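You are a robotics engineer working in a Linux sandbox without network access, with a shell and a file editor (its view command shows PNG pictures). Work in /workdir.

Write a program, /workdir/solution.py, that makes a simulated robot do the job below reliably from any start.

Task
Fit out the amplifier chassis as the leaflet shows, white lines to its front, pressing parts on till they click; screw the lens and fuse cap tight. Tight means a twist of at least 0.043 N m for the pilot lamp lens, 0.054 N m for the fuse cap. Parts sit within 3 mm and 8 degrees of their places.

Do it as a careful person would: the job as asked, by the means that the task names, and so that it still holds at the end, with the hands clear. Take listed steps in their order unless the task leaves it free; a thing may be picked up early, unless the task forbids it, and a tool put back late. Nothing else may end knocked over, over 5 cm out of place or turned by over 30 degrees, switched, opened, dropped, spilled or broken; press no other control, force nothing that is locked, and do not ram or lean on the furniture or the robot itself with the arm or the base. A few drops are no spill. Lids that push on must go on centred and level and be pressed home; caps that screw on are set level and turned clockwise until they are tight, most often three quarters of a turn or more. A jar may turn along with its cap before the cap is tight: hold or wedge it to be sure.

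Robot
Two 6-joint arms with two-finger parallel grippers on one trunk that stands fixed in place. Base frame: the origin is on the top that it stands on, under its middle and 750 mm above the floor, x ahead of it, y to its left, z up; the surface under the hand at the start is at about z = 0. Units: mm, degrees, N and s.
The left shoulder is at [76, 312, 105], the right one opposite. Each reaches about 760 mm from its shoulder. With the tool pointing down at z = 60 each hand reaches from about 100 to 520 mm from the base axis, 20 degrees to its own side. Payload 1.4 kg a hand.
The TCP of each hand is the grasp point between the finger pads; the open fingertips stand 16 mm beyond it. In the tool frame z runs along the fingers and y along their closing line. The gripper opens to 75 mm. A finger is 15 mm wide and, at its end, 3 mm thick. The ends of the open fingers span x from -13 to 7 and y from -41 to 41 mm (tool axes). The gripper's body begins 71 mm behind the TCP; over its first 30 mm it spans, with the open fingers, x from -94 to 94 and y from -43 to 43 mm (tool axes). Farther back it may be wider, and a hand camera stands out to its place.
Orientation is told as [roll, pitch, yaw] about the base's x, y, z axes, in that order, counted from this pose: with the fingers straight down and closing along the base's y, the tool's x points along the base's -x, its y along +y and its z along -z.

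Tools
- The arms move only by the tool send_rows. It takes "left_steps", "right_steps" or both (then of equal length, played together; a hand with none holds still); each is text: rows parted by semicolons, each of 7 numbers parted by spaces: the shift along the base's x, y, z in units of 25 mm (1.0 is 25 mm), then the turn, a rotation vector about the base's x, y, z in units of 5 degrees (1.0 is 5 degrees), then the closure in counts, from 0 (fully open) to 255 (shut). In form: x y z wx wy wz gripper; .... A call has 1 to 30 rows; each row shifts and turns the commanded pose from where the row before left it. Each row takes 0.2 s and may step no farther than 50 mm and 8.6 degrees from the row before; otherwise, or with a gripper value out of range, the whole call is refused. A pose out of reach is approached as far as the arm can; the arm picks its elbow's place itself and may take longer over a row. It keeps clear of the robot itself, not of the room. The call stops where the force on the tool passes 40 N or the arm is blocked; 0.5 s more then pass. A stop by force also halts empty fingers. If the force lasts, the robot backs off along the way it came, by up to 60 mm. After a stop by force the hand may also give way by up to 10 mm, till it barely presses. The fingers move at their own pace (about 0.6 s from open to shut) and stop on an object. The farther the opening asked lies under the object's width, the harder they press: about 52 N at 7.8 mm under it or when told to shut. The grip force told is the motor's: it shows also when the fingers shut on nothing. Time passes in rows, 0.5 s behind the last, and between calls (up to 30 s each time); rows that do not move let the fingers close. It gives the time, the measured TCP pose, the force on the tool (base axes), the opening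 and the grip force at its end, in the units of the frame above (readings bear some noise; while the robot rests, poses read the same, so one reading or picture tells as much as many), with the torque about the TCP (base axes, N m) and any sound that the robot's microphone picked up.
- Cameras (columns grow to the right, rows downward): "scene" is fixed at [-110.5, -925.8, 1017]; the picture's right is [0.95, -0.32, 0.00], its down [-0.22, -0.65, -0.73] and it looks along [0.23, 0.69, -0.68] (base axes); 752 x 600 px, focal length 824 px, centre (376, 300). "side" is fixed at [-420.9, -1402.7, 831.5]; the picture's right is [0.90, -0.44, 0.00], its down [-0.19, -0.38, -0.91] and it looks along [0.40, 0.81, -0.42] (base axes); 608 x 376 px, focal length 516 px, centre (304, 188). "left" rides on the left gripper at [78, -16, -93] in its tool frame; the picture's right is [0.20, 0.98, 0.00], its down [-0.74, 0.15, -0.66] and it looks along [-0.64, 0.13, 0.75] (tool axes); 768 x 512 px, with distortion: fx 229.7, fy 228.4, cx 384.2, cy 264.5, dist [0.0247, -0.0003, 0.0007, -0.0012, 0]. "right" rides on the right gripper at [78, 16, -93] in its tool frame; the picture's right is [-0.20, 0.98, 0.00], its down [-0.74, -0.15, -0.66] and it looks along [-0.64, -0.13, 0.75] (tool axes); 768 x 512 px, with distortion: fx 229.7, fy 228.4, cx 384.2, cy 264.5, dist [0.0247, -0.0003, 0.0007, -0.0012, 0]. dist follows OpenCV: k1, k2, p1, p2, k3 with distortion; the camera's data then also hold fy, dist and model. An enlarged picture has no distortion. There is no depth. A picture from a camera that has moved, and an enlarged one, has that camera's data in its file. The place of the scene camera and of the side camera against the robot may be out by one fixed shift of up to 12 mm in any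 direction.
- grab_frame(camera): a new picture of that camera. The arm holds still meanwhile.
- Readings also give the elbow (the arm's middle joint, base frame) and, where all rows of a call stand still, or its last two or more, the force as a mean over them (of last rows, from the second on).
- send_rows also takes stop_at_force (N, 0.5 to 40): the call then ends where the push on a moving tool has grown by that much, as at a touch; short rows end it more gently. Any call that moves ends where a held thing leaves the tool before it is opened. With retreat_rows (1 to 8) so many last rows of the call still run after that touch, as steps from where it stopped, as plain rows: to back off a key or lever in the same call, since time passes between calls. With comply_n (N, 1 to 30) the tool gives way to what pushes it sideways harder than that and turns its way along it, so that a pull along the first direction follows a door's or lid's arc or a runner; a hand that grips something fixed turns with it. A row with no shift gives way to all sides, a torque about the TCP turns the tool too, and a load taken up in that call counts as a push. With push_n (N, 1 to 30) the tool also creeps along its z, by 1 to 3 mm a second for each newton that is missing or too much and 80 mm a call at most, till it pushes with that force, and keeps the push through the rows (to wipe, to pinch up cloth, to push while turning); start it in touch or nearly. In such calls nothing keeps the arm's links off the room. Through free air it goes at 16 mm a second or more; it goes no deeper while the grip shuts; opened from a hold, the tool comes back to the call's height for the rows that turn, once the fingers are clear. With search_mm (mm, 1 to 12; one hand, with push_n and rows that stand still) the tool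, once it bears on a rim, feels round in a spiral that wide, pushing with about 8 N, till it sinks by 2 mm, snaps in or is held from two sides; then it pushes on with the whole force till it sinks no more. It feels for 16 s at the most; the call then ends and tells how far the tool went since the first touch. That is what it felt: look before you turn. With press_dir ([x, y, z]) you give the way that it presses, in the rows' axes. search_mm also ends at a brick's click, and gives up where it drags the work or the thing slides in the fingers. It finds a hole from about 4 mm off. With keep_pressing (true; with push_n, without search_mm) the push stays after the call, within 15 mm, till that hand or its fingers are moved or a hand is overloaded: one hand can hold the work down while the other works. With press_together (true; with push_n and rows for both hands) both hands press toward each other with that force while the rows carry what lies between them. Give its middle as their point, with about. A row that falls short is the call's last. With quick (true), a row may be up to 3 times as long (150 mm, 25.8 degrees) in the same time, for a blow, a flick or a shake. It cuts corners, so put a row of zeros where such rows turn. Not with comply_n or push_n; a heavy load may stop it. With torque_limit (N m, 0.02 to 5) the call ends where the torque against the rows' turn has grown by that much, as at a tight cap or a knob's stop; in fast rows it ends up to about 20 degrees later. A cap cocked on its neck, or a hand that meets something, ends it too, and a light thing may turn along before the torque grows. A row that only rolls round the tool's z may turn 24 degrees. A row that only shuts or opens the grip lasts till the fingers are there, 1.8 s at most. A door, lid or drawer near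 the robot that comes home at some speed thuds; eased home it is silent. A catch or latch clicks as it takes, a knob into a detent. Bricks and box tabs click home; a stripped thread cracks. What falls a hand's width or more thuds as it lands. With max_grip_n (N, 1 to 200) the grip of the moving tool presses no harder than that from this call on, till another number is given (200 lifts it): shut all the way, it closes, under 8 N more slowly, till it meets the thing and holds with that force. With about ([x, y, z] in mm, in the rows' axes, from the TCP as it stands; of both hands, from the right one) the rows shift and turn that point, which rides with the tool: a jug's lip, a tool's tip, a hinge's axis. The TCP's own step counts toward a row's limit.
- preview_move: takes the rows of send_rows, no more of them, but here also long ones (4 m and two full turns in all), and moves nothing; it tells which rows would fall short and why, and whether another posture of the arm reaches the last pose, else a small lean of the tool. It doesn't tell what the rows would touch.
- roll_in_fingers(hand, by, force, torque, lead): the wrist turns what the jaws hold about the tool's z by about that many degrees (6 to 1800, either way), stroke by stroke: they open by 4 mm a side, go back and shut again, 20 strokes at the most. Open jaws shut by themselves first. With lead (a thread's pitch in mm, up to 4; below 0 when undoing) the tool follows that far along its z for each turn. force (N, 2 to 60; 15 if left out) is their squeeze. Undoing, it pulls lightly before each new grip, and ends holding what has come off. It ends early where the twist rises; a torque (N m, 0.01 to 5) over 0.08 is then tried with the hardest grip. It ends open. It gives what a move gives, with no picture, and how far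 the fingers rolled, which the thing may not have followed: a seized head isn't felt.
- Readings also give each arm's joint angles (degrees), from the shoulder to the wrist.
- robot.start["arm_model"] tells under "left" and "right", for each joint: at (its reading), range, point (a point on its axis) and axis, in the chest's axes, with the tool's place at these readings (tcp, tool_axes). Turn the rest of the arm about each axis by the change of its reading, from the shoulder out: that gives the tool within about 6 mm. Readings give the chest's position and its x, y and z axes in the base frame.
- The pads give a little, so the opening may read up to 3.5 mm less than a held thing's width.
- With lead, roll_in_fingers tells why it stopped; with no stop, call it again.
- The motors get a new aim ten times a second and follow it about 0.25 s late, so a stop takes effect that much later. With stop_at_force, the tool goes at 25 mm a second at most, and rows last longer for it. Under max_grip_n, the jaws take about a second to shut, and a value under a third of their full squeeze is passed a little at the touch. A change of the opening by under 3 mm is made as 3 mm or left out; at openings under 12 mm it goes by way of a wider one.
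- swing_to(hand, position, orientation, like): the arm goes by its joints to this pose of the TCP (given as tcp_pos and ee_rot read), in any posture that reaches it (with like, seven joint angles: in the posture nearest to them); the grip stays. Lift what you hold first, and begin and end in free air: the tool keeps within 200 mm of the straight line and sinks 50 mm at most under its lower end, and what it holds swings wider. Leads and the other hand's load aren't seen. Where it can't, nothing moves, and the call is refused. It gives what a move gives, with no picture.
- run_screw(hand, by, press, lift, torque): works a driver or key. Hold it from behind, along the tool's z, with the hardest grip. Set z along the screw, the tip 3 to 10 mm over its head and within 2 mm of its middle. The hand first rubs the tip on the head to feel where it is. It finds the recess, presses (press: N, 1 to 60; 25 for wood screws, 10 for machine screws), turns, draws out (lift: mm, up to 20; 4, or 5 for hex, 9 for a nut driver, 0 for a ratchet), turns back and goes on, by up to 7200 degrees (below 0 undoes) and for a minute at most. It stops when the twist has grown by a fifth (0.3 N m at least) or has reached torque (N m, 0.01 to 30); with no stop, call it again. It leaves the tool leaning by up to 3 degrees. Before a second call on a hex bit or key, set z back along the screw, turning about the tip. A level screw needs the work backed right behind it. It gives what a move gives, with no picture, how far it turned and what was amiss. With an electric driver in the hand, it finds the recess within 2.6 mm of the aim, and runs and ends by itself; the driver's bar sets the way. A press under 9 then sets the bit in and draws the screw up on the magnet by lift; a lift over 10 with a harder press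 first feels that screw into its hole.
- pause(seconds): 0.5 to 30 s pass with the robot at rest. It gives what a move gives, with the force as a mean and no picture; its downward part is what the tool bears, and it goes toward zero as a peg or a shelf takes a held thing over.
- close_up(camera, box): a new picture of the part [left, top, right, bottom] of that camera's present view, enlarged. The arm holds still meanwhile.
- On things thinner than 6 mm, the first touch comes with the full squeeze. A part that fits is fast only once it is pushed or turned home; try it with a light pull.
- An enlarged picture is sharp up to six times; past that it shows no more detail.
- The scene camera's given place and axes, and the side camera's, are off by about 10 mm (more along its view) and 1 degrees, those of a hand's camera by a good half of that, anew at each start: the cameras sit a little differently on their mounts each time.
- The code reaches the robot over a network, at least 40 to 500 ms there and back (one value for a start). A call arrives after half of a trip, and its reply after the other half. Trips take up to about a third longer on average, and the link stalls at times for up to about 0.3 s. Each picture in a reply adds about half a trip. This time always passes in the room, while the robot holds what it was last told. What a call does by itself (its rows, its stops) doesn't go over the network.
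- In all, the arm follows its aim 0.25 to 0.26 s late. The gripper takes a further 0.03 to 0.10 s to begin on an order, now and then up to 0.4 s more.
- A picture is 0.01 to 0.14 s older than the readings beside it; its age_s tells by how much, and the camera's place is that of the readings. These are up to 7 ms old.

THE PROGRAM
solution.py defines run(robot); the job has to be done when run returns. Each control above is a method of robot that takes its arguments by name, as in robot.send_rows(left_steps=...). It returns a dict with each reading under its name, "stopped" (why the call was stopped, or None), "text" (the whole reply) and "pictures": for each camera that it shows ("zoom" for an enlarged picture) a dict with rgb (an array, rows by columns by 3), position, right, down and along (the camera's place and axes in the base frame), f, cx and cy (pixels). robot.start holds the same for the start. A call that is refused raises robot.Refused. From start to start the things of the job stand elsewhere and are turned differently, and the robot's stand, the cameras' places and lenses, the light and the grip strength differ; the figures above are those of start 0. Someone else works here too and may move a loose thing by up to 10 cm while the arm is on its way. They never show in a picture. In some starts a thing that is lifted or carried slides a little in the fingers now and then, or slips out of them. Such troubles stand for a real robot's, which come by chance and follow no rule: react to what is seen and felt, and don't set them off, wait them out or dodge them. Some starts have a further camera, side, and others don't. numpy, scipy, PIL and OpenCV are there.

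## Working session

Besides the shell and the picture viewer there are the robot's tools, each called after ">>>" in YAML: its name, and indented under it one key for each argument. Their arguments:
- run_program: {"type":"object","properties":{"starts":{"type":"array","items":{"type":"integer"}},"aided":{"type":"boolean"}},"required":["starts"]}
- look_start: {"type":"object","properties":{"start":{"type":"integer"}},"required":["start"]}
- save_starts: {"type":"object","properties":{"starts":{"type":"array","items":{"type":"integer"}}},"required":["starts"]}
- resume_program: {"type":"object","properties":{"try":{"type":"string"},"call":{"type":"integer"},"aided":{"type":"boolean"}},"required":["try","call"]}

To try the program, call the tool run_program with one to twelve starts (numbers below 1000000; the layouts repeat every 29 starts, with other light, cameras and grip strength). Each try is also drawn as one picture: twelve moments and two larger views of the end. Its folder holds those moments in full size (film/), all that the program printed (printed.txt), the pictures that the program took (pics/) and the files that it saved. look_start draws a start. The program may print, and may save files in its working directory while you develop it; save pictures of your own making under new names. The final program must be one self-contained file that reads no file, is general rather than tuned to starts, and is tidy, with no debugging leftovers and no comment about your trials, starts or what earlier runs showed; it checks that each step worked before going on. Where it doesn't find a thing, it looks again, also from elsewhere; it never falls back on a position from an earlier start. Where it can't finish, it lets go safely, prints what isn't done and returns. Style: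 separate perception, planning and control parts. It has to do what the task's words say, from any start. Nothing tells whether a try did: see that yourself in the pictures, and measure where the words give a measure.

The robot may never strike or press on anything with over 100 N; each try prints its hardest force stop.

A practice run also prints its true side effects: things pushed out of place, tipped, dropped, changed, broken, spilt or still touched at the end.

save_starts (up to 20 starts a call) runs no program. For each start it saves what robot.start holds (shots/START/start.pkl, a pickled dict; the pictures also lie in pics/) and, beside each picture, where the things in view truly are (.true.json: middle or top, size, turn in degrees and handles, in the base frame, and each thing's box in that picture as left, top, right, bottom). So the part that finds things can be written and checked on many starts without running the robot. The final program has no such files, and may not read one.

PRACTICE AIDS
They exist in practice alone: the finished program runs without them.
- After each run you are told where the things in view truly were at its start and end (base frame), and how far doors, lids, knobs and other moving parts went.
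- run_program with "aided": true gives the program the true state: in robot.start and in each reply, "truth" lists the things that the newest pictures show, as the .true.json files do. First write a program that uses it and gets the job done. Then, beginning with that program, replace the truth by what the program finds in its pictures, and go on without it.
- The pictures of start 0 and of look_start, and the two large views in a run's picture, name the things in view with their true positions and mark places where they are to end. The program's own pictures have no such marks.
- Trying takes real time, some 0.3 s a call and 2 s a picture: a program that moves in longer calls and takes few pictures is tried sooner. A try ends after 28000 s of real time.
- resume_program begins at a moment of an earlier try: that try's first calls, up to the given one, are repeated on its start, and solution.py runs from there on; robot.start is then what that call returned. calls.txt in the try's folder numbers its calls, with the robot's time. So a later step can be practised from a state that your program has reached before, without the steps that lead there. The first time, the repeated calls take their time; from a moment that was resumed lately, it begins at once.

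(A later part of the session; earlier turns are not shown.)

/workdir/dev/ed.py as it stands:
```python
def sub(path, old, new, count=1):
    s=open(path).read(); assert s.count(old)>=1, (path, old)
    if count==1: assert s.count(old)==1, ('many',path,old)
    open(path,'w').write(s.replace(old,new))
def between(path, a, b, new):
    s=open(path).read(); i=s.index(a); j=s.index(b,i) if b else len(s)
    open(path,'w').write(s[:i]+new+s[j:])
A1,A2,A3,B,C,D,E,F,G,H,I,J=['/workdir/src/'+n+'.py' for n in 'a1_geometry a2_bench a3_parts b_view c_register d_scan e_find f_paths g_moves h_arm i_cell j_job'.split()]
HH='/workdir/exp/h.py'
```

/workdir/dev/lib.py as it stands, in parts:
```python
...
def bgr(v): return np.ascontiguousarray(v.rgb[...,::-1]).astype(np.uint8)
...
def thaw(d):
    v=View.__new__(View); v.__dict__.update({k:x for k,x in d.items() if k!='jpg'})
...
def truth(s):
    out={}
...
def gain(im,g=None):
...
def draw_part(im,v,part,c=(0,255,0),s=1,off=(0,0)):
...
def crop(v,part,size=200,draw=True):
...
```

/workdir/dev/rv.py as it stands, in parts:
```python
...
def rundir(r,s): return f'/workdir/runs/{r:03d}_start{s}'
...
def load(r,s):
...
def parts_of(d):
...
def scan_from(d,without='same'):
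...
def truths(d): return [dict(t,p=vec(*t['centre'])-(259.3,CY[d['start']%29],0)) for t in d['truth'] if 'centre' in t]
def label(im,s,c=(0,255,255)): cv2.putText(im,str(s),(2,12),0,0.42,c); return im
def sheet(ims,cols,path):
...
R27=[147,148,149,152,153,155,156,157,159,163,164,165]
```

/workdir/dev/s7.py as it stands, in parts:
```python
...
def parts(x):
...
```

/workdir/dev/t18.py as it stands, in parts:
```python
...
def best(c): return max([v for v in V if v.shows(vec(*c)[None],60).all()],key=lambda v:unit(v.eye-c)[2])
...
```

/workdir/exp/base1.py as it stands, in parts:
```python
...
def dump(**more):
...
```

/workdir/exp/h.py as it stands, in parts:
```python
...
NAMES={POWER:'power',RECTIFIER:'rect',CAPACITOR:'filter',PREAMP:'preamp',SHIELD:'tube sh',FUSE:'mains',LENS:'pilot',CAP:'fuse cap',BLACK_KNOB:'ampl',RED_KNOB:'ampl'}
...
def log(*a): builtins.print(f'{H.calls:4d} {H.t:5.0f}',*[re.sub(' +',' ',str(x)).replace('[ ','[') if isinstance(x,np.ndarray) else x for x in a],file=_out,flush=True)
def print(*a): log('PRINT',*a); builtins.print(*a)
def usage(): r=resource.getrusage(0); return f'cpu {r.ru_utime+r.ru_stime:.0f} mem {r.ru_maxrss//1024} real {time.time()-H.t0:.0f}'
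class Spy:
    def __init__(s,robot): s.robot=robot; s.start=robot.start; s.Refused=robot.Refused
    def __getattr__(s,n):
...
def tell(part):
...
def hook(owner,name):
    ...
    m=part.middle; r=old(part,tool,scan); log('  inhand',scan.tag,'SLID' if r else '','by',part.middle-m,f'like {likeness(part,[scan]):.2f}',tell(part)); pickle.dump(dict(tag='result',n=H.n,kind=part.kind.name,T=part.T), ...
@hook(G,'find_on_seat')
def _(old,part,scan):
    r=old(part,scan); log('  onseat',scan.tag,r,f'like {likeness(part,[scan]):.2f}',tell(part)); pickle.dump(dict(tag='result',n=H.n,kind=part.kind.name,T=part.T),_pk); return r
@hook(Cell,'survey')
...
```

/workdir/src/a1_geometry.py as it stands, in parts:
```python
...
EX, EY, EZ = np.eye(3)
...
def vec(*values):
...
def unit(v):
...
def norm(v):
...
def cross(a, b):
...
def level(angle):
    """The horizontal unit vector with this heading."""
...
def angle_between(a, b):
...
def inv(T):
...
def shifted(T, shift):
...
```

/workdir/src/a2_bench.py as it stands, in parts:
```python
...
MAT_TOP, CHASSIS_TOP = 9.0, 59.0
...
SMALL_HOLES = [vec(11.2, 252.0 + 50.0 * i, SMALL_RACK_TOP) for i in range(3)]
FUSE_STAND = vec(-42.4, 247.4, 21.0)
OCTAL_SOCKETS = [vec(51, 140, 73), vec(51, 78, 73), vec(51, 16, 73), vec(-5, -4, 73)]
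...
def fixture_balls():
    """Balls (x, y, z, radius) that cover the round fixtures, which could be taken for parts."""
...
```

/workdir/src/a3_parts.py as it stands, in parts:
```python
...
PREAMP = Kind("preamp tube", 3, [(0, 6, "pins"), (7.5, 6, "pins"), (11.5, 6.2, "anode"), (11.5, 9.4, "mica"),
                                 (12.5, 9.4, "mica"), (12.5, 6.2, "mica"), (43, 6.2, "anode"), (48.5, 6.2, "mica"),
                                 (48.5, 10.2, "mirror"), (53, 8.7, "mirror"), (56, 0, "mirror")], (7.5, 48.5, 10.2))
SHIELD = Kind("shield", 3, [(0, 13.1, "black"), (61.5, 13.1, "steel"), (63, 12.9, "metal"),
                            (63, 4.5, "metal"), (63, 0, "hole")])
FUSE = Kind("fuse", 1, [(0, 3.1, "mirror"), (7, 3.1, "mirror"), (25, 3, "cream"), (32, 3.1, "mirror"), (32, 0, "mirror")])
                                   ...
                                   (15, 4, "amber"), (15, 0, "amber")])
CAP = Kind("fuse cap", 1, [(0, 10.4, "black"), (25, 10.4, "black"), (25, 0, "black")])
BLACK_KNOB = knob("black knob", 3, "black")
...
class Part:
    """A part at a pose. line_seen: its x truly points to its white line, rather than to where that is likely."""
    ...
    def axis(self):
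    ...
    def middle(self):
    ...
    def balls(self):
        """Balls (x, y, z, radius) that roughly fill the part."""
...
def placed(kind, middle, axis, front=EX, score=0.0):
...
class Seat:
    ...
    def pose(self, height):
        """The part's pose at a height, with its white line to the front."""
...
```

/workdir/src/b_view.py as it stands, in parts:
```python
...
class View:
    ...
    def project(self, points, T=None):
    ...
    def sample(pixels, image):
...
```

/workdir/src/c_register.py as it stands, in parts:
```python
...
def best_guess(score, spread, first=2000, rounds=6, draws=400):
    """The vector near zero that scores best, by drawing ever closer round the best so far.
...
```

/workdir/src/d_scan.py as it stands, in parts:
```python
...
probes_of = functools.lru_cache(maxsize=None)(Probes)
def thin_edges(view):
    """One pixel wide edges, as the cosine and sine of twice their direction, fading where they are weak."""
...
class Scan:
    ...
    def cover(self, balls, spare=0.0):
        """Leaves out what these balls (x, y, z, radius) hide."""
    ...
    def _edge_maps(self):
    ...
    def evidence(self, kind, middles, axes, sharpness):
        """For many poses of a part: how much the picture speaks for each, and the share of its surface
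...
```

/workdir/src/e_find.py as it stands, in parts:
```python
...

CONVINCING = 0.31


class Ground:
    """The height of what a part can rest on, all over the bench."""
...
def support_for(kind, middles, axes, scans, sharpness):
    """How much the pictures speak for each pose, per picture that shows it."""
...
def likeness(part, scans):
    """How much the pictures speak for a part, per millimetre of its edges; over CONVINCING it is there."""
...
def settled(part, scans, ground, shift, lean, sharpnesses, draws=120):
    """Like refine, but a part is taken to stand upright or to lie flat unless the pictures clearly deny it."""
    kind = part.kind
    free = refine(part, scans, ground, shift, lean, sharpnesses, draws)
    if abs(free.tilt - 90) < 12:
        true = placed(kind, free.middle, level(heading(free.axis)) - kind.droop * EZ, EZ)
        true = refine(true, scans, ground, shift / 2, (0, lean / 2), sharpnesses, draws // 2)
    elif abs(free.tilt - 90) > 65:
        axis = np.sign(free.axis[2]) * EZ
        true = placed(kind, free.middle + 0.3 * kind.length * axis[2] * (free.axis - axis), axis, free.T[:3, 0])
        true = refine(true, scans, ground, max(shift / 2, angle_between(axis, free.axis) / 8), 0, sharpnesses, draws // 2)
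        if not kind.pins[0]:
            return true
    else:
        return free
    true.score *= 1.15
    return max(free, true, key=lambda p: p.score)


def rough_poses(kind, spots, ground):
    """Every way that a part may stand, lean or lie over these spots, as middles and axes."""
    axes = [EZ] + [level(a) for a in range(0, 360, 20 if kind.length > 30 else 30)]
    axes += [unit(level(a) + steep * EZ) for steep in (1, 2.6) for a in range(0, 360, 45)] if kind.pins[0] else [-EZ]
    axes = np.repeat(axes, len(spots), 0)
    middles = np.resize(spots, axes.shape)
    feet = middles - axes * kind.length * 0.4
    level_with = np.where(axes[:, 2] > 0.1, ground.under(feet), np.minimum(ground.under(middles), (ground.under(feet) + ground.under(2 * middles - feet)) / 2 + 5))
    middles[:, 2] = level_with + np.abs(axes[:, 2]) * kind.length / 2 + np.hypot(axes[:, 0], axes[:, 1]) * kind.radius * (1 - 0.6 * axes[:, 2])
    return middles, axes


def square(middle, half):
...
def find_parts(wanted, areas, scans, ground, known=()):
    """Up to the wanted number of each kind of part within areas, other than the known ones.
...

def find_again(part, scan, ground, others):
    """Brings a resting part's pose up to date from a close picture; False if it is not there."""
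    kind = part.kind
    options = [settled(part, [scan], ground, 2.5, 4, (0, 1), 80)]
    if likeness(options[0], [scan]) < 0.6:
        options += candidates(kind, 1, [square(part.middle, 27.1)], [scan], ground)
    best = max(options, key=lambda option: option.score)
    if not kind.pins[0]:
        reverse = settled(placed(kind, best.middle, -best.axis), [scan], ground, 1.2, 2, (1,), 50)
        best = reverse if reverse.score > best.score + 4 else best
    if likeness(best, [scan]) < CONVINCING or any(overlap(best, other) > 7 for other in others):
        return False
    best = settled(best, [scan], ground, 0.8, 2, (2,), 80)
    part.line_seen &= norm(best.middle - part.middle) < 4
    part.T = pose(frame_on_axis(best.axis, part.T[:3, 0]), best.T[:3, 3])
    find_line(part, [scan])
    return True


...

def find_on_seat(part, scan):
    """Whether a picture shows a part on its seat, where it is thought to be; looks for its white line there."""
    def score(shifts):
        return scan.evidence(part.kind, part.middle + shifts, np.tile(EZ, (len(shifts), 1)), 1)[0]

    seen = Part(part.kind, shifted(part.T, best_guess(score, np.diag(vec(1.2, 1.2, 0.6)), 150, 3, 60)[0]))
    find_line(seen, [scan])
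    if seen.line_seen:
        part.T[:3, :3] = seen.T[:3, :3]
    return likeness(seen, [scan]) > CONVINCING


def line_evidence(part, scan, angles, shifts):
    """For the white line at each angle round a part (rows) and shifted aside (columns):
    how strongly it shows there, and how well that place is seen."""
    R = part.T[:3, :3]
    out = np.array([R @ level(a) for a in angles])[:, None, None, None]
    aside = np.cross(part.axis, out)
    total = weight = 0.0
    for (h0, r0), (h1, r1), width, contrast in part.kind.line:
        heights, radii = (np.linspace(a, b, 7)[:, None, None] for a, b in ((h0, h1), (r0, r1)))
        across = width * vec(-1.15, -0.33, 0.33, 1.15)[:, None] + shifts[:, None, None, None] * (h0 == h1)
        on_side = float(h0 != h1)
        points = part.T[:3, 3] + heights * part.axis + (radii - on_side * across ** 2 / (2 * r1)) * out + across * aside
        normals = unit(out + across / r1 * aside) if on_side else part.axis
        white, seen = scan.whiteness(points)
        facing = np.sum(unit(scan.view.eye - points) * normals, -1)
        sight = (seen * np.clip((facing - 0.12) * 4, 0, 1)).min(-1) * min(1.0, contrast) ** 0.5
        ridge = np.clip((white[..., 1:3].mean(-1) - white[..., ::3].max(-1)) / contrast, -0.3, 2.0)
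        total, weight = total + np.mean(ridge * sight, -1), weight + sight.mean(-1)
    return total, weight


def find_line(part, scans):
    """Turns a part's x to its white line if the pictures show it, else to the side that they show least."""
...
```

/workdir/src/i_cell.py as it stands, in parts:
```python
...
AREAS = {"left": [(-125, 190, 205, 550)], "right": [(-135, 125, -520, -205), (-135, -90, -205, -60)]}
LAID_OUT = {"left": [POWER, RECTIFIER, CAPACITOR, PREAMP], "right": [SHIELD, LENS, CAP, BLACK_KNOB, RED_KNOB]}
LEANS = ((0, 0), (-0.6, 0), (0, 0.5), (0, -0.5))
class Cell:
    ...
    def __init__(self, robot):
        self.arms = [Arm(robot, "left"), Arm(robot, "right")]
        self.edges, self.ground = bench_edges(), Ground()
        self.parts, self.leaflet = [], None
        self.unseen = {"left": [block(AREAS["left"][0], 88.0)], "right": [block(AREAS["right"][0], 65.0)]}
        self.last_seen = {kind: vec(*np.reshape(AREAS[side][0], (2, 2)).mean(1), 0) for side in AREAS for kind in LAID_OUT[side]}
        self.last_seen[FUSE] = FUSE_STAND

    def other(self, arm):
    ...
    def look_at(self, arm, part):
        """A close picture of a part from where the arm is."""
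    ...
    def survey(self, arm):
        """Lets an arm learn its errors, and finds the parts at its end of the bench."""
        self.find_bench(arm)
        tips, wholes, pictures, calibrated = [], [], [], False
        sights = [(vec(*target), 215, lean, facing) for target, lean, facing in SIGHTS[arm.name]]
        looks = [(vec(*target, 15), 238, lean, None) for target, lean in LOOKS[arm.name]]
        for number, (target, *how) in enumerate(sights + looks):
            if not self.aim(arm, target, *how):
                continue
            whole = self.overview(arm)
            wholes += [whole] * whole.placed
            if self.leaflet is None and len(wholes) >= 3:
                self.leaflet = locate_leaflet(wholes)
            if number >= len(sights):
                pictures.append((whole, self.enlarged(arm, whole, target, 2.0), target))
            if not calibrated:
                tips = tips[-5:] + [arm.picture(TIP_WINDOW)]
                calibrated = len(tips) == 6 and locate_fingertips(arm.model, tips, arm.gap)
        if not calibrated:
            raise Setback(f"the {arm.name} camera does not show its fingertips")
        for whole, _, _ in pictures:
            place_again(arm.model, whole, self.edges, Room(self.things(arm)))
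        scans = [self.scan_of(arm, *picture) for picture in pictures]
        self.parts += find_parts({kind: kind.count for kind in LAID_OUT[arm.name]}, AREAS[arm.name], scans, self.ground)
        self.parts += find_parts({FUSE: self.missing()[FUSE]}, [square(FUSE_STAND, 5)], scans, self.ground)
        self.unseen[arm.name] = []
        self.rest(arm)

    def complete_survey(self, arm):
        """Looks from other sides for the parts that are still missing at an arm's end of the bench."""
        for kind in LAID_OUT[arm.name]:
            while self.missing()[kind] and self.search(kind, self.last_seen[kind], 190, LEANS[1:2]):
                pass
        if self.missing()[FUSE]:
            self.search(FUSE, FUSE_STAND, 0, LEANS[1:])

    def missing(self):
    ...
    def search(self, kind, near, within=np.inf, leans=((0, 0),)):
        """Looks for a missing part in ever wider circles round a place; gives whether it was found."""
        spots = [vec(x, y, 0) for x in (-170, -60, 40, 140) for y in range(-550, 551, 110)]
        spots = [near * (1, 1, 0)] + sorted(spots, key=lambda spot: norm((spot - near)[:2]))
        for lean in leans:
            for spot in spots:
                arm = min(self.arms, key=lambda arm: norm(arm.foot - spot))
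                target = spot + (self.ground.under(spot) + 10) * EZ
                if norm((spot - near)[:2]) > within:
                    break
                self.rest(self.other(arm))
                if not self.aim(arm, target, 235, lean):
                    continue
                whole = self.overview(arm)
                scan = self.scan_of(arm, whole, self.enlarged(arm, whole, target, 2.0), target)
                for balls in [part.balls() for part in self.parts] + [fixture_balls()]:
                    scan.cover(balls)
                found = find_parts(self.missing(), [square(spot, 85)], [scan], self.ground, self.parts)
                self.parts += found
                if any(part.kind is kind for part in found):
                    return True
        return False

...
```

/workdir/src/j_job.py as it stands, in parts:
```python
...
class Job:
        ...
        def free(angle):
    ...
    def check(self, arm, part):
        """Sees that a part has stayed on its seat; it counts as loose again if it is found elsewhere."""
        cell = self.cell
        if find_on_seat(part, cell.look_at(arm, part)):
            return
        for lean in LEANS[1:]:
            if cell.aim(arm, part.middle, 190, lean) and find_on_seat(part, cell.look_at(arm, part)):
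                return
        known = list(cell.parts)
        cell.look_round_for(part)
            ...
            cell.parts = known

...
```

```bash
cd /workdir; python - <<'E'
exec(open('dev/ed.py').read())
sub(A2,'FUSE_STAND = vec(-42.4, 247.4, 21.0)','FUSE_STAND = vec(-42.0, 247.0, 21.0)')
sub(A3,'[(0, 10.4, "black"), (25, 10.4, "black"), (25, 0, "black")]','[(0, 7, "hole"), (0, 10.3, "black"), (23, 10.3, "black"), (25, 9.3, "black"), (25, 0, "black")]')
sub(E,'''CONVINCING = 0.31
''','''CONVINCING = 0.31  # the likeness that tells a part from whatever else is on the bench
EXPECTED = 0.24  # the likeness that is enough at the one place where a part belongs
''')
sub(E,'''    axes += [unit(level(a) + steep * EZ) for steep in (1, 2.6) for a in range(0, 360, 45)] if kind.pins[0] else [-EZ]
''','''    axes += [unit(level(a) + steep * EZ) for steep in (1, 2.6) for a in range(0, 360, 45) if kind.pins[0]]
''')
sub(E,'''best = reverse if reverse.score > best.score + 4 else best''','''best = reverse if reverse.score > best.score + (16 if best.tilt < 30 else 4) else best''')
sub(E,'''    kind = part.kind
    options = [settled(part, [scan], ground, 2.5, 4, (0, 1), 80)]
''','''    kind = part.kind
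    if is_in_stand(part) and find_in_place(part, [scan]):
        return True
    options = [settled(part, [scan], ground, 2.5, 4, (0, 1), 80)]
''')
between(E,'def find_on_seat','def line_evidence','''''')
sub(E,'''def find_again(part, scan''','''def find_in_place(part, scans):
    """Whether the pictures show an upright part just where it is thought to be; looks for its white line there."""
    def score(shifts):
        return support_for(part.kind, part.middle + shifts, np.tile(EZ, (len(shifts), 1)), scans, 1)

    seen = Part(part.kind, shifted(part.T, best_guess(score, np.diag(vec(1.2, 1.2, 0.6)), 150, 3, 60)[0]))
    find_line(seen, scans)
    if seen.line_seen:
        part.T[:3, :3] = seen.T[:3, :3]
    return likeness(seen, scans) > EXPECTED


def is_in_stand(part):
    return part.kind is FUSE and not part.history and norm((part.middle - FUSE_STAND)[:2]) < 1


def find_again(part, scan''')
sub(J,'find_on_seat(part, cell.look_at(arm, part))','find_in_place(part, [cell.look_at(arm, part)])',2)
sub(I,'''        self.last_seen[FUSE] = FUSE_STAND
''','''        self.last_seen[FUSE], self.fuse = FUSE_STAND, Part(FUSE, pose(p=FUSE_STAND * (1, 1, 0) + MAT_TOP * EZ))
''')
sub(I,'''        self.parts += find_parts({FUSE: self.missing()[FUSE]}, [square(FUSE_STAND, 5)], scans, self.ground)
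''','''        self.notice_fuse(scans)
''')
sub(I,'''    def complete_survey(self, arm):''','''    def notice_fuse(self, scans):
        """The fuse is too thin to be told at once from other things, but its stand is where it is to be expected."""
        if self.missing()[FUSE] and is_in_stand(self.fuse) and find_in_place(self.fuse, scans):
            self.parts.append(self.fuse)

    def complete_survey(self, arm):''')
sub(I,'''        if self.missing()[FUSE]:
            self.search(FUSE, FUSE_STAND, 0, LEANS[1:])
''','''        if self.missing()[FUSE] and arm.name == "left":
            self.search(FUSE, FUSE_STAND, 0, LEANS[1:])
''')
sub(I,'''                for balls in [part.balls() for part in self.parts] + [fixture_balls()]:
                    scan.cover(balls)
                found = find_parts(self.missing(), [square(spot, 85)], [scan], self.ground, self.parts)
                self.parts += found
                if any(part.kind is kind for part in found):
                    return True
''','''                for balls in [part.balls() for part in self.parts] + [fixture_balls()]:
                    scan.cover(balls)
                self.notice_fuse([scan])
                self.parts += find_parts(self.missing(), [square(spot, 85)], [scan], self.ground, self.parts)
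                if self.missing()[kind] < missing:
                    return True
''')
sub(I,'''        spots = [vec(x, y, 0) for x in (-170, -60, 40, 140) for y in range(-550, 551, 110)]
''','''        missing = self.missing()[kind]
        spots = [vec(x, y, 0) for x in (-170, -60, 40, 140) for y in range(-550, 551, 110)]
''')
sub(HH,"""@hook(G,'find_on_seat')
def _(old,part,scan):
    r=old(part,scan); log('  onseat',scan.tag,r,f'like {likeness(part,[scan]):.2f}',tell(part)); pickle.dump(dict(tag='result',n=H.n,kind=part.kind.name,T=part.T),_pk); return r""",
"""@hook(G,'find_in_place')
def _(old,part,scans):
    r=old(part,scans); log('  inplace',scans[0].tag,r,f'like {likeness(part,scans):.2f}',tell(part)); pickle.dump(dict(tag='result',n=H.n,kind=part.kind.name,T=part.T),_pk); return r""")
sub(HH,"def print(*a): log('PRINT',*a); builtins.print(*a)","def print(*a):\n    log('PRINT',*a)\n    if a[0].startswith(('LEFT','Stopped')): builtins.print(*a)")
sub(HH,'259.3','259.0')
E
sed -i 's/259\.3/259.0/' dev/rv.py dev/lib.py
cat > dev/t50.py <<'E'
exec(open('/workdir/dev/rv.py').read())
G=Ground()
for s in R27:
    V=load(27,s); idx=[n for n,d in V.items() if d['arm']=='left' and not d['parts']]
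    scans=[scan_from(V[n]) for n in idx]
    f=Part(FUSE,pose(p=FUSE_STAND*(1,1,0)+9*EZ)); ok=find_in_place(f,scans); l0=likeness(f,scans)
    idx=[n for n,d in V.items() if d['arm']=='right'][:7]
    scans=[scan_from(V[n],lambda p:True) for n in idx]
    P=find_parts({k:k.count for k in LAID_OUT['right']},AREAS['right'],scans,G)
    c=[p for p in P if p.kind is CAP]; t=[t for t in truth(s%29) if t['name']=='fuse cap']
    print(s,ok,f'{l0:.2f}',len(P),[(p.middle-t[0]['p'],round(p.tilt),round(p.score)) for p in c] if t else '',[(p.kind.name,round(p.tilt)) for p in P if p.tilt>5 and p.kind is not SHIELD])
E
timeout 560 python dev/t50.py
```

```text
147 True 0.37 10 [(array([0.18, 0.23, 0.99]), 0, 71)] []
148 True -0.00 10 [(array([ 0.53, -0.32,  1.12]), 0, 68)] []
149 True 0.47 10 [(array([ 0.92,  0.13, -0.05]), 0, 74)] []
152 True 0.33 10 [(array([ 0.35, -0.52, -0.17]), 0, 81)] []
153 True 0.51 10 [(array([ 0.25, -0.08,  0.35]), 0, 83)] []
155 True 0.39 10 [(array([ 0.37,  0.17, -0.69]), 0, 60)] []
156 True 0.38 10 [(array([ 0.34, -0.3 ,  1.51]), 0, 55)] []
157 True 0.54 10 [(array([ 0.21, -0.12, -0.06]), 0, 78)] []
159 True 0.40 10 [(array([ 0.38, -0.17, -1.09]), 0, 76)] []
163 True 0.53 10 [(array([ 0.22, -0.08,  0.67]), 0, 72)] []
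164 True 0.56 10 [(array([ 0.13,  0.03, -0.44]), 0, 55)] []
165 True 0.29 10 [(array([0.07, 0.1 , 0.88]), 0, 68)] []
```

```bash
cd /workdir; cat > dev/ih.py <<'E'
exec(open('/workdir/dev/rv.py').read())
def inhand_cases(r=27,starts=R27):
    out=[]
    for s in starts:
        V=load(r,s)
        for l in open(rundir(r,s)+'/log.txt'):
            m=re.search(r'inhand #(\d+)(.*?) by \[(.*?)\]',l)
            if not m: continue
            d=V[int(m[1])]; res=d['result']; P=parts_of(d); before=P[d['without']]
            ts=[t for t in truths(d) if t['name'].startswith(NAMES[res.kind])]
            t=min(ts,key=lambda t:norm(t['p']-res.middle)) if ts else None
            if t and norm(t['p']-res.middle)>30: t=None
            before.T=shifted(before.T,res.middle-vec(*map(float,m[3].split()))-before.middle)
            out.append(dict(s=s,n=int(m[1]),d=d,before=before,res=res,t=t,slid='SLID' in m[2],placed='unplaced' not in m[2]))
    return out
E
python - <<'E'
exec(open('/workdir/dev/ih.py').read())
C=inhand_cases(); print(len(C)); E=[]
for c in C:
    if not c['t']: continue
    R=c['d']['tool'][:3,:3]; b=c['before']; e=c['t']['p']-b.middle; side=cross(R[:,1],b.axis)
    v=vec(e@side,e@R[:,1],e@b.axis); lean=angle_between(R[:,2],-b.axis)
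    e2=c['t']['p']-c['res'].middle; v2=vec(e2@side,e2@R[:,1],e2@b.axis)
    if norm(v)>3.5 or abs(c['t']['tilt']-b.tilt)>3.5 or c['slid']: print(c['s'],c['n'],b.kind.name[:8],f"lean{lean:.0f} true-before",np.round(v,1),f"tilt true{c['t']['tilt']} before{b.tilt:.0f} res{c['res'].tilt:.0f}",'SLID' if c['slid'] else '',np.round(v2,1),'' if c['placed'] else 'unplaced')
    else: E.append((lean>30,*v,*v2,c['t']['tilt']-b.tilt))
E=np.array(E)
for k in (0,1): e=E[E[:,0]==k,1:]; print(k,len(e),e.mean(0),e.std(0))
E
```

```text
317
147 60 shield lean66 true-before [1.2 0.6 3.3] tilt true0 before1 res1  [0.7 0.7 2.8] unplaced
147 67 shield lean66 true-before [2.8 0.7 3.9] tilt true1 before1 res0  [2.3 0.6 3.9] unplaced
148 33 rectifie lean90 true-before [-0.2  0.1 -3.8] tilt true89 before89 res88  [-1.7  0.9 -1.7] unplaced
148 57 preamp t lean105 true-before [-0.1 -0.7 -4.1] tilt true90 before89 res90  [-1.  -0.3 -2. ] 
148 70 shield lean0 true-before [-2.5 -0.5 -5.6] tilt true1 before1 res1 SLID [-0.9 -0.5 -0.1] 
148 86 shield lean12 true-before [ 1.8  0.6 -3.2] tilt true1 before0 res2  [ 1.7  0.2 -1.8] 
149 28 rectifie lean105 true-before [-0.3  2.6  2.5] tilt true90 before90 res92  [0.6 0.8 0.9] unplaced
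149 30 rectifie lean40 true-before [ 1.8 -0.  -4.6] tilt true1 before1 res1 SLID [-0.7  0.3  0.1] 
149 38 preamp t lean90 true-before [1.2 1.7 4.9] tilt true90 before90 res91  [ 1.3 -0.2  2.6] 
149 42 preamp t lean0 true-before [0.6 2.9 0.2] tilt true1 before1 res9 SLID [ 3.5  2.8 -3.3] 
149 43 preamp t lean9 true-before [ 4.2  2.5 -3.4] tilt true8 before0 res1  [ 4.   2.2 -3.7] 
149 50 preamp t lean0 true-before [2.8 2.4 0.3] tilt true0 before0 res1  [1.3 3.1 0.4] 
149 55 preamp t lean57 true-before [-1.2  3.4 -3.1] tilt true1 before1 res1  [-1.   3.6 -0.4] unplaced
149 65 shield lean57 true-before [ 3.4 -0.4 -1.7] tilt true1 before0 res0  [ 0.6 -0.1 -0.1] 
149 67 shield lean12 true-before [-2.4  2.4  0.4] tilt true1 before1 res2 SLID [ 1.8  1.2 -1.9] 
153 48 preamp t lean0 true-before [-3.7 -0.2  0.6] tilt true1 before0 res0  [-1.9  0.   1.8] 
153 51 preamp t lean90 true-before [1.1 0.6 3.4] tilt true90 before90 res91  [ 1.2 -0.5  2.1] 
153 68 shield lean66 true-before [1.6 1.  3.3] tilt true1 before0 res0  [-0.   0.6  3. ] unplaced
155 32 rectifie lean90 true-before [ 7.1 -2.2 -1.4] tilt true87 before90 res85 SLID [-4.2 -1.5 -3.6] 
155 61 preamp t lean78 true-before [-3.7  1.8 -2.9] tilt true0 before0 res1 SLID [2.6 0.8 1.3] unplaced
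156 34 preamp t lean57 true-before [ 0.8 -2.2  0.4] tilt true0 before0 res7 SLID [-13.4  -1.9   2.1] unplaced
156 35 preamp t lean64 true-before [-14.9  -2.1   0. ] tilt true1 before8 res8  [-14.4  -2.2   0.3] unplaced
156 36 preamp t lean64 true-before [-14.3   0.8   0.9] tilt true83 before90 res89 SLID [-1.   0.2  1.1] 
156 54 preamp t lean57 true-before [ 0.5 -2.2  0.4] tilt true1 before1 res6 SLID [-9.8 -1.6  2.5] unplaced
156 55 preamp t lean62 true-before [-9.8 -2.5  1.5] tilt true1 before6 res6  [-10.2  -2.    1.9] unplaced
156 56 preamp t lean62 true-before [-10.3   1.1   1. ] tilt true85 before90 res88 SLID [2.1 0.4 0.7] 
156 75 shield lean50 true-before [-1.5  2.  -4. ] tilt true18 before0 res2  [ 0.2  2.3 -0.5] unplaced
156 78 shield lean12 true-before [ 0.8 -2.6  1.2] tilt true2 before1 res3 SLID [-6.5 -2.1  3.3] 
157 69 shield lean66 true-before [ 0.8 -2.7 -1.2] tilt true10 before0 res2  [ 1.5 -3.  -0.9] unplaced
159 38 preamp t lean0 true-before [-1.6 -2.6 -0.1] tilt true1 before1 res3 SLID [-8.2 -2.5 11.2] 
159 47 preamp t lean65 true-before [ 0.2  0.1 -1.5] tilt true3 before0 res10 SLID [-0.7 -0.6  0.8] unplaced
159 48 preamp t lean75 true-before [-0.1 -0.9  0.7] tilt true3 before10 res8  [-1.1 -0.8  0.1] unplaced
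159 49 preamp t lean73 true-before [-2.1  0.9  0.3] tilt true7 before0 res1  [-1.8  0.2  0.6] unplaced
159 69 preamp t lean56 true-before [-0.6 -0.6  0.2] tilt true1 before0 res2 SLID [-4.2  0.2  0.5] unplaced
159 71 preamp t lean0 true-before [-3.3 -1.3  0.1] tilt true0 before0 res1  [-2.6 -0.3  1.9] 
159 87 shield lean50 true-before [-1.2 -1.8 -2.5] tilt true1 before0 res8 SLID [-0.6 -1.4 -0.9] unplaced
159 94 shield lean50 true-before [-0.9 -1.1 -1.1] tilt true1 before1 res12 SLID [ 1.6 -1.  -1.1] unplaced
163 20 power tu lean57 true-before [ 3.3  1.9 -2.7] tilt true1 before1 res1  [ 1.4  0.3 -1.2] 
163 31 preamp t lean40 true-before [-4.8 -0.1  1.9] tilt true1 before0 res0  [-4.1 -0.6  0.4] unplaced
163 36 preamp t lean57 true-before [3.1 2.5 0.4] tilt true1 before1 res2  [1.7 1.9 0.2] 
163 45 preamp t lean0 true-before [-2.9  2.   0.5] tilt true0 before0 res2  [-3.1  2.2  0.6] 
164 31 rectifie lean40 true-before [-10.6   1.2   0.3] tilt true3 before1 res2 SLID [-0.2  0.5 -0.1] unplaced
164 36 capacito lean50 true-before [ 0.6 -1.5 -2.7] tilt true2 before1 res9 SLID [ 6.7 -1.8  3.1] 
164 66 shield lean50 true-before [-0.9  1.6 -2.3] tilt true0 before0 res8 SLID [ 1.3  0.9 -0.6] unplaced
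164 77 shield lean50 true-before [-0.3  0.5 -2.2] tilt true0 before0 res14 SLID [ 4.2  0.2 -1.3] unplaced
164 89 fuse cap lean0 true-before [-2.6  0.8  2.3] tilt true0 before0 res0  [-1.8  0.4  2.8] 
165 30 power tu lean0 true-before [-3.2  1.9 -4.2] tilt true0 before0 res0  [ 0.   0.3 -1.7] 
165 35 rectifie lean57 true-before [-2.5  2.6 -3.2] tilt true1 before1 res2  [-0.6  1.  -0.9] unplaced
165 41 rectifie lean12 true-before [2.6 2.3 0.7] tilt true1 before1 res2  [ 0.7  0.7 -0.7] 
165 47 preamp t lean0 true-before [1.2 2.3 1.2] tilt true0 before1 res9 SLID [ 4.1  1.3 -5. ] 
165 52 preamp t lean0 true-before [3.3 1.3 0.7] tilt true0 before0 res2  [ 0.7  0.4 -0.4] 
165 57 preamp t lean50 true-before [-2.   1.8 -2.7] tilt true1 before0 res1  [-1.9  1.4 -0.6] unplaced
165 59 preamp t lean0 true-before [3.7 1.2 0.3] tilt true0 before0 res1  [ 0.3  0.8 -0.2] 
0 157 [-0.32  0.13  0.24 -0.72 -0.04  0.25  0.21] [1.12 1.1  0.74 0.75 0.52 0.76 0.57]
1 105 [-0.02  0.03  0.07 -0.16  0.07  0.37 -0.02] [1.08 1.12 1.55 1.18 0.77 1.03 0.67]
```

```bash
cd /workdir; python - <<'E'
exec(open('/workdir/dev/ih.py').read())
ims=[]
for s,n in [(156,34),(156,54),(159,38),(165,47),(159,87),(164,77),(156,75),(164,36)]:
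    d=load(27,s)[n]; r=d['result']; v=thaw(d)
    t=min([t for t in truths(d) if t['name'].startswith(NAMES[r.kind])],key=lambda t:norm(t['p']-r.middle))
    q=placed(r.kind,t['p'],EZ if t['tilt']<30 else r.axis)
    ims.append(label(crop(v,q,400,True),f'{s} #{n}'))
sheet(ims,4,'v/a.png')
E
```

```text
(no output)
```

View /workdir/v/a.png

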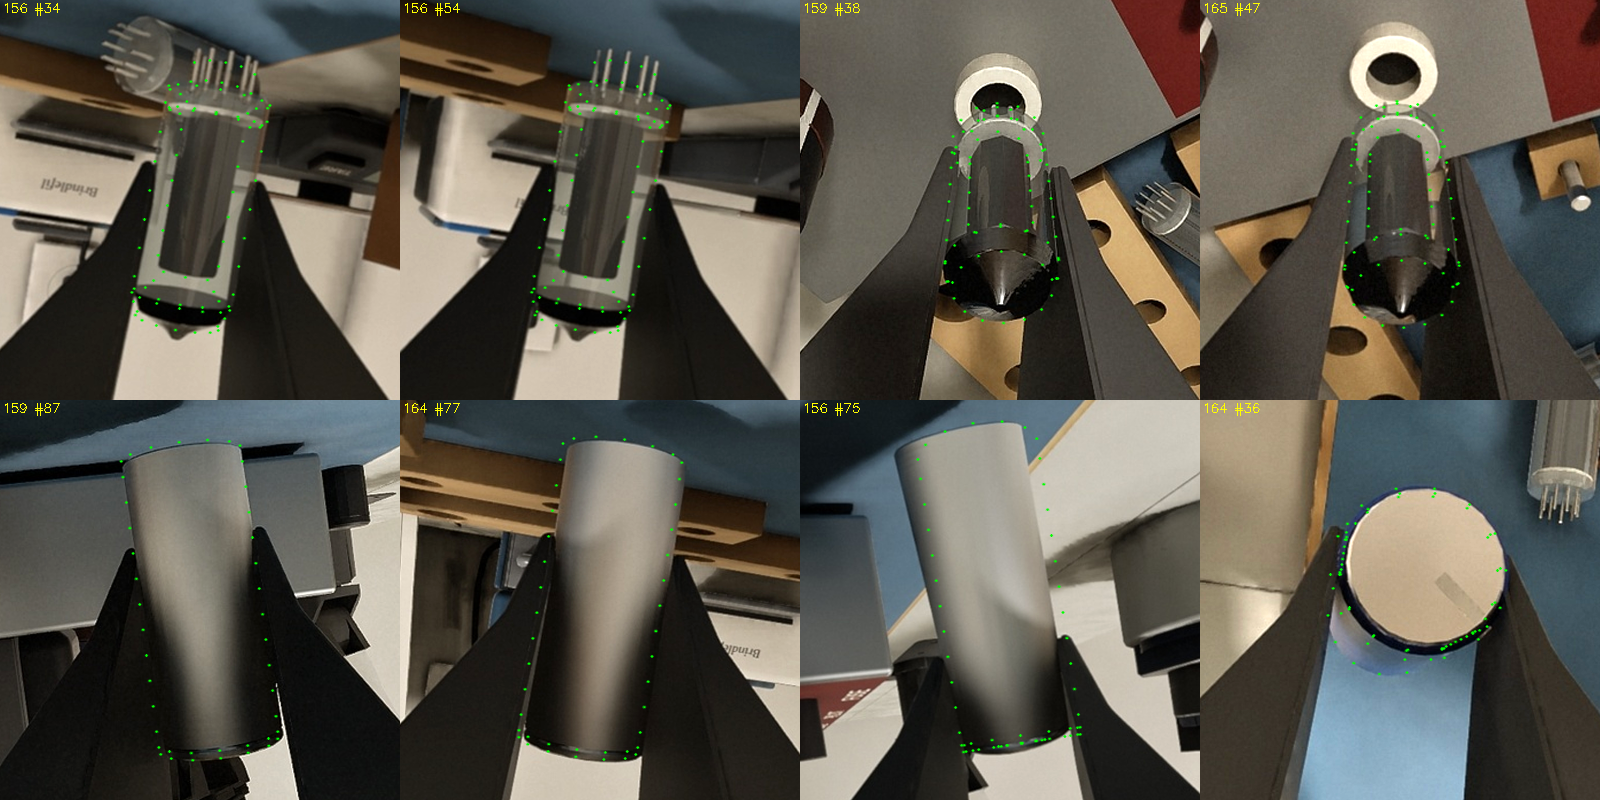

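```bash
cd /workdir; cat > dev/t51.py <<'E'
exec(open('/workdir/dev/ih.py').read())
def flat(v,p,s=9,w=16):
    tw=unit(v.eye-p.middle); side=unit(cross(p.axis,tw)); L=p.kind.length
    h,u=np.meshgrid(np.arange(L+5,-5,-1/s),np.arange(-w,w,1/s),indexing='ij')
    im=v.sample(v.project(p.T[:3,3]+h[...,None]*p.axis+u[...,None]*side),v.rgb)[...,::-1].copy(); im=gain(im,min(4,215/(np.percentile(im,98)+1)))
    for z in range(0,int(L)+5,5):
        r=int((L+5-z)*s); im[r,::7]=(0,255,255); cv2.putText(im,str(z),(0,r-2),0,0.35,(0,255,255))
    for x in (-10,-5,0,5,10): im[::7,int((x+w)*s)]=(0,255,255)
    return im
C=[c for c in inhand_cases() if c['res'].kind is PREAMP and c['t'] and not c['slid']]
C.sort(key=lambda c:abs(angle_between(c['d']['T'][:3,3]-c['res'].middle,c['res'].axis)-90))
ims=[label(flat(thaw(c['d']),c['res']),f"{c['s']} #{c['n']} {angle_between(c['d']['T'][:3,3]-c['res'].middle,c['res'].axis):.0f}") for c in C[:10:2]]
sheet(ims,5,'v/a.png')
pr=probes_of(PREAMP); print(np.column_stack([pr.edges[:,:3],pr.edge_weights[16]])[:14])
E
python dev/t51.py; grep -n "def draw_part" -A3 dev/lib.py | tail -2 | cut -c250-
```

```text
[[ 0.   -6.    1.88  3.69]
 [ 0.    6.    1.88  3.69]
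 [ 5.2  -3.    1.88  3.69]
 [ 5.2   3.    1.88  3.69]
 [ 6.    0.    1.88  3.69]
 [ 0.   -6.    5.62  3.69]
 [ 0.    6.    5.62  3.69]
 [ 5.2  -3.    5.62  3.69]
 [ 5.2   3.    5.62  3.69]
 [ 6.    0.    5.62  3.69]
 [ 0.   -6.1   9.5   3.94]
 [ 0.    6.1   9.5   3.94]
 [ 6.2   0.   11.5   0.  ]
 [ 4.38  4.38 11.5   0.  ]]
```

View /workdir/v/a.png

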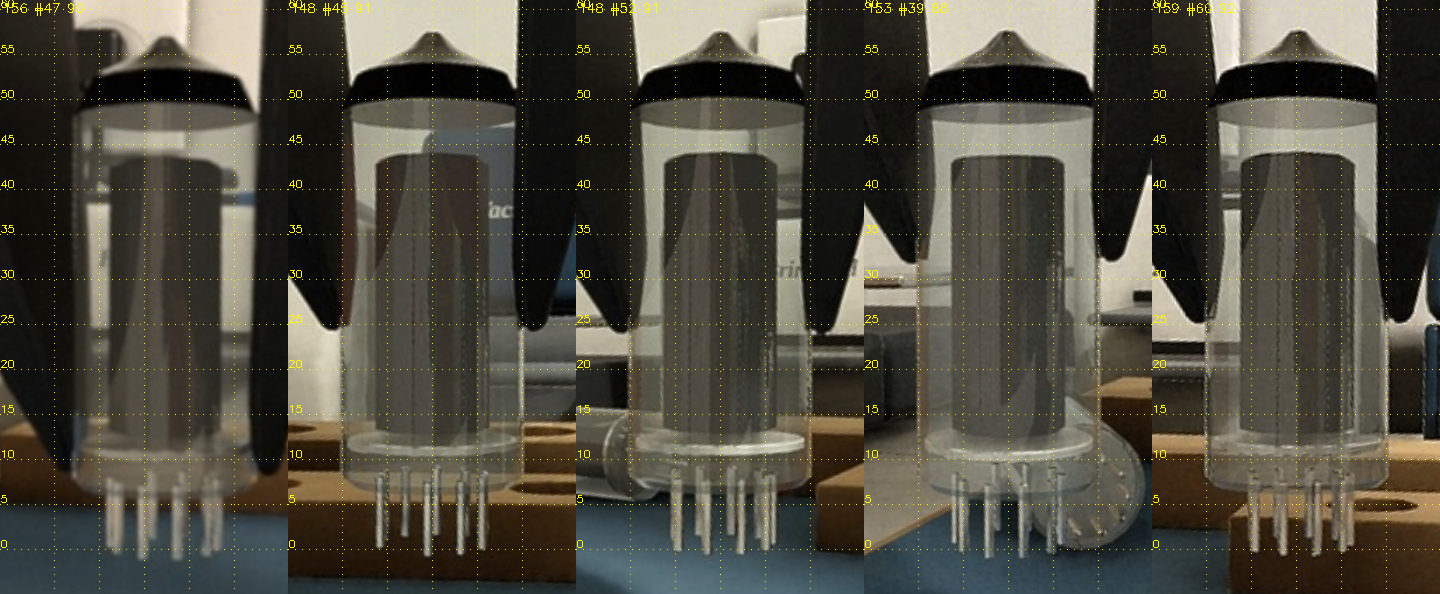

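```bash
cd /workdir; grep -A3 "def draw_part" dev/lib.py | tail -2 | cut -c180-; python - <<'E'
exec(open('/workdir/dev/ih.py').read())
C={(c['s'],c['n']):c for c in inhand_cases(27,[156,159,165])}
ims=[]
for key in [(156,34),(156,54),(159,38),(165,47)]:
    c=C[key]; sc=scan_from(c['d']); v=sc.view
    for p in (c['before'],c['res']):
        print(key,[np.round(np.ravel(sc.evidence(p.kind,p.middle[None],p.axis[None],k)),2) for k in (1,2)])
    im=bgr(v); m=cv2.resize(sc.free,(v.width,v.height),interpolation=0); im[m==0]//=3
    a,b=thin_edges(v); e=np.hypot(a,b); im[e>0.3]=(255,128,0)
    draw_part(im,v,c['before']); draw_part(im,v,c['res'],(0,0,255)); x,y=v.project(c['before'].middle).astype(int); ims.append(cv2.resize(im[max(0,y-200):max(0,y-200)+380,x-130:x+130],None,fx=1.5,fy=1.5))
sheet(ims,4,'v/a.png')
E
```

```text
]),part.T[:3,3]),pr.edges[pr.edge_weights[row]>0.2,:3])

(156, 34) [array([ 99.42,   0.98, 244.16]), array([ 53.88,   0.98, 244.16])]
(156, 34) [array([132.34,   0.97, 259.18]), array([109.11,   0.97, 259.18])]
(156, 54) [array([108.5 ,   0.98, 242.71]), array([ 46.67,   0.98, 242.71])]
(156, 54) [array([142.8 ,   0.97, 264.47]), array([116.96,   0.97, 264.47])]
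(159, 38) [array([ 42.28,   0.89, 167.55]), array([  5.12,   0.89, 167.55])]
(159, 38) [array([100.9 ,   0.91, 177.58]), array([ 84.2 ,   0.91, 177.58])]
(165, 47) [array([ 46.73,   0.92, 179.56]), array([  1.35,   0.92, 179.56])]
(165, 47) [array([110.53,   0.86, 160.16]), array([ 75.53,   0.86, 160.16])]
```

View /workdir/v/a.png

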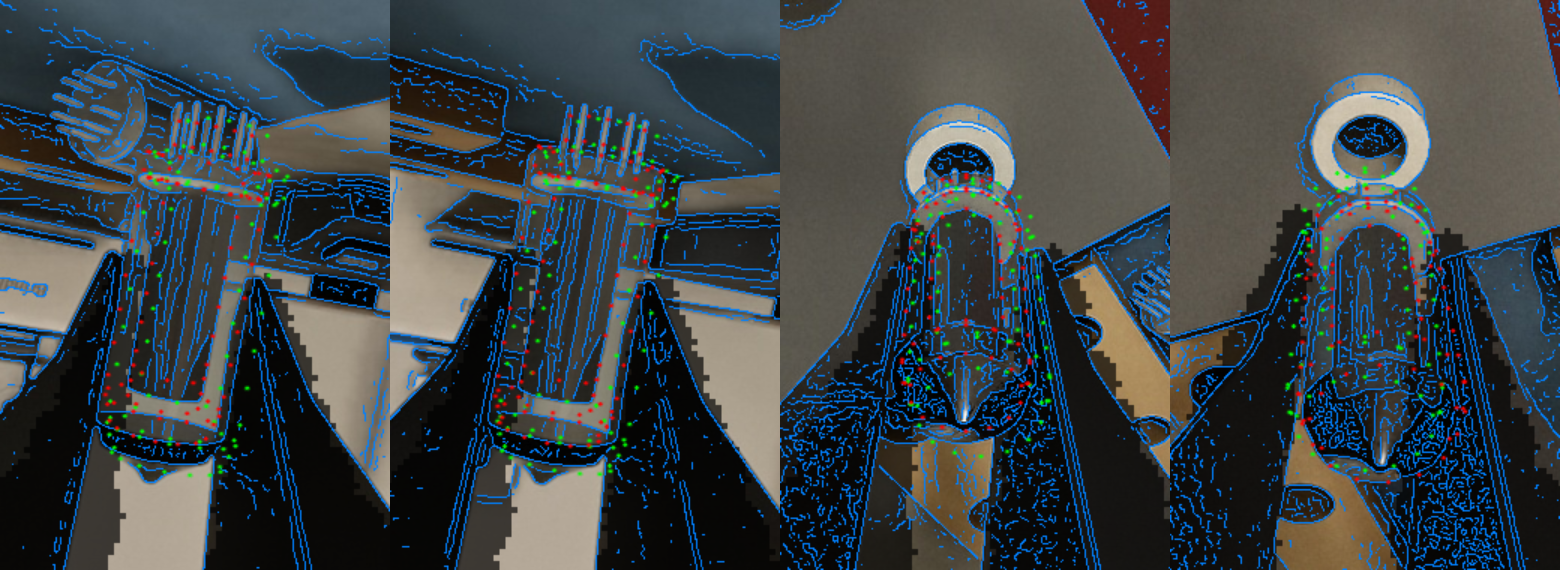

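```bash
cd /workdir; cat > dev/t52.py <<'E'
exec(open('/workdir/dev/ih.py').read())
for s in (149,156,159,165,147):
    out={'left':[],'right':[]}
    for c in inhand_cases(27,[s]):
        p=c['before']; sc=scan_from(c['d']); R=c['d']['tool'][:3,:3]; sc.free[1:-1,1:-1]=1; sc.edge_maps=sc._edge_maps()
        st=np.zeros(3); sp=vec(1.0,2.5,1.0)
        for k,sh in enumerate((0,1,2)):
            st=st+best_guess(lambda z:sc.evidence(p.kind,p.middle+(st+z)@R.T,np.tile(p.axis,(len(z),1)),sh)[0]-2*np.sum(((st+z)/sp)**2,1),np.diag(sp)*0.5**k,200,3,80)[0]
        y=(inv(c['d']['tool'])@p.T)[:3,3]; a=R.T@p.axis; yy=(y+a*((8*EZ-y)@a))[1]
        out[c['d']['arm']].append(f"{c['n']}{p.kind.name[:2]}:{st[1]+yy:.1f}(g{-R[2,1]:.1f})")
    for a in out: print(s,a,' '.join(out[a]))
E
timeout 550 python dev/t52.py; grep -n "def locate_fingertips" -B2 -A62 src/c_register.py
```

```text
149 left 18po:1.9(g-0.0) 21po:-0.8(g-0.0) 23po:2.4(g-0.0) 25po:1.6(g-0.0) 28re:1.9(g0.0) 30re:-0.9(g-0.0) 32re:2.0(g-0.0) 35ca:3.2(g-0.0) 38pr:2.7(g0.0) 40pr:2.3(g0.0) 42pr:2.5(g-0.0) 43pr:1.5(g-0.0) 46pr:-0.8(g-0.0) 48pr:2.0(g0.0) 50pr:2.1(g-0.0) 53pr:1.1(g0.0) 55pr:2.5(g0.0) 57pr:2.3(g-0.0) 62sh:2.8(g0.0) 65sh:-0.2(g0.0) 67sh:2.9(g0.0) 74sh:2.2(g0.0)
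149 right 60sh:0.6(g-0.0) 70sh:0.3(g0.0) 72sh:-0.4(g0.0)
156 left 18po:-1.9(g-0.0) 21po:0.1(g-0.0) 24re:-0.9(g-0.0) 26re:-0.9(g-0.0) 29ca:-1.9(g-0.0) 32pr:0.1(g-0.0) 34pr:-1.8(g0.0) 35pr:-0.5(g0.0) 36pr:2.0(g0.0) 40pr:-2.2(g0.0) 42pr:-1.9(g-0.0) 45pr:0.0(g-0.0) 47pr:-1.8(g0.0) 49pr:1.0(g-0.0) 52pr:-1.1(g0.0) 54pr:-1.9(g0.0) 55pr:-1.1(g0.0) 56pr:1.5(g-0.2) 57pr:-0.0(g-0.2) 58pr:0.1(g-0.2) 59pr:-0.9(g-0.0) 61pr:-1.3(g0.0) 66sh:-1.9(g0.0) 71sh:-1.8(g0.0) 78sh:-1.2(g0.0)
156 right 64sh:-1.1(g0.0) 69sh:-1.3(g-0.0) 75sh:-0.5(g0.0)
159 left 18po:0.1(g-0.0) 21po:-0.1(g-0.1) 24re:0.9(g-0.0) 25re:-0.0(g0.0) 29ca:0.7(g0.0) 31ca:0.6(g-0.0) 33ca:-0.4(g-0.0) 36pr:0.2(g-0.0) 38pr:-2.3(g-0.0) 45pr:-0.8(g-0.0) 47pr:0.7(g0.0) 48pr:0.0(g0.0) 49pr:0.6(g0.0) 51pr:-1.3(g0.0) 54pr:-0.0(g0.0) 56pr:-0.3(g-0.0) 58pr:-1.0(g0.0) 60pr:-1.1(g0.0) 62pr:1.7(g-0.0) 65pr:-0.2(g-0.0) 67pr:-0.7(g-0.0) 69pr:-1.2(g-0.0) 71pr:-1.3(g0.0) 82sh:-0.1(g0.0) 89sh:-1.4(g0.0) 96sh:-1.5(g0.0)
159 right 80sh:-1.9(g0.0) 85sh:-3.0(g-0.0) 87sh:-1.6(g-0.0) 92sh:-2.8(g-0.0) 94sh:-2.1(g0.0)
165 left 18po:1.0(g-0.0) 21po:0.5(g0.0) 23po:-0.6(g0.0) 30po:1.9(g0.0) 33re:-0.4(g-0.0) 35re:2.3(g0.0) 41re:2.4(g-0.0) 44ca:2.4(g-0.0) 47pr:2.1(g-0.0) 50pr:-0.8(g0.0) 52pr:1.1(g-0.0) 55pr:-0.5(g-0.0) 57pr:2.0(g0.0) 59pr:1.3(g-0.0) 64sh:2.2(g0.0) 69sh:2.2(g0.0) 74sh:1.7(g-0.0)
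165 right 62sh:0.5(g-0.0) 67sh:0.3(g0.0) 72sh:0.1(g0.0)
147 left 18po:-0.4(g0.0) 25po:0.2(g-0.0) 28re:0.1(g-0.0) 32re:1.7(g0.0) 35ca:-0.0(g-0.0) 38pr:-0.4(g0.0) 40pr:-0.2(g-0.0) 43pr:-0.0(g-0.0) 45pr:1.9(g0.0) 50pr:-0.1(g0.0) 52pr:1.4(g-0.0) 57sh:-0.1(g0.0) 62sh:1.6(g-0.0) 69sh:1.1(g-0.0)
147 right 55sh:-0.7(g-0.0) 60sh:-1.7(g0.0) 65sh:-0.0(g0.0) 67sh:-1.1(g-0.0)
359-
360-
361:def locate_fingertips(model, views, gap):
362-    """Finds the open fingers' outlines in pictures that share one lens, and lets the model learn from them."""
363-    view, shot = views[0], views[0].shot
364-    gradients = [slopes(v, 1.2) for v in views]
365-    outlines = [(FINGER_OUTLINE + EY * gap / 2) * (1, side, 1) for side in (1, -1)]
366-    fingers = [Edges.line(outline[::-side], BRIGHTER, 0.7) for outline, side in zip(outlines, (1, -1))]
367-
368-    def score(edges, T, shifts):
369-        pixels, normals = edges.in_picture(view, T)
370-        strength = np.array([edge_strength(view, g, pixels + shifts[:, None], normals, edges.colours) for g in gradients])
371-        return np.sqrt(np.maximum(np.tanh(strength / 0.08).mean(0), 0) + 0.01).mean(1)
372-
373-    for reach in (80, 6):
374-        T, steps = model.lens(shot), np.arange(-reach, reach + 1, 2.0)
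375-        shifts = np.stack(np.meshgrid(steps, steps), -1).reshape(-1, 2)
376-        maps = [np.array([score(edges, T, row) for row in np.split(shifts, len(steps))]) for edges in fingers]
377-        middle = shifts[np.argmax(sum(ndimage.maximum_filter(m, (9, 15)) for m in maps) + 0.1 * sum(maps))]
378-        near = np.all(np.abs(shifts - middle) <= (15, 9), 1)
379-        directions = []
380-        for edges, outline, fits in zip(fingers, outlines, maps):
381-            rough = shifts[np.argmax(fits.ravel() * near)]
382-            fine, fit = best_guess(lambda s: score(edges, T, rough + s), 1.5 * np.eye(2), 200, 2)
383-            if fit < 0.5:
384-                return False
385-            directions.append(view.rays(view.project(outline[4], T) + rough + fine) @ view.T[:3, :3])
386-        model.learn_tips(shot.lens, directions, [outline[4] for outline in outlines])
387-    return True
```

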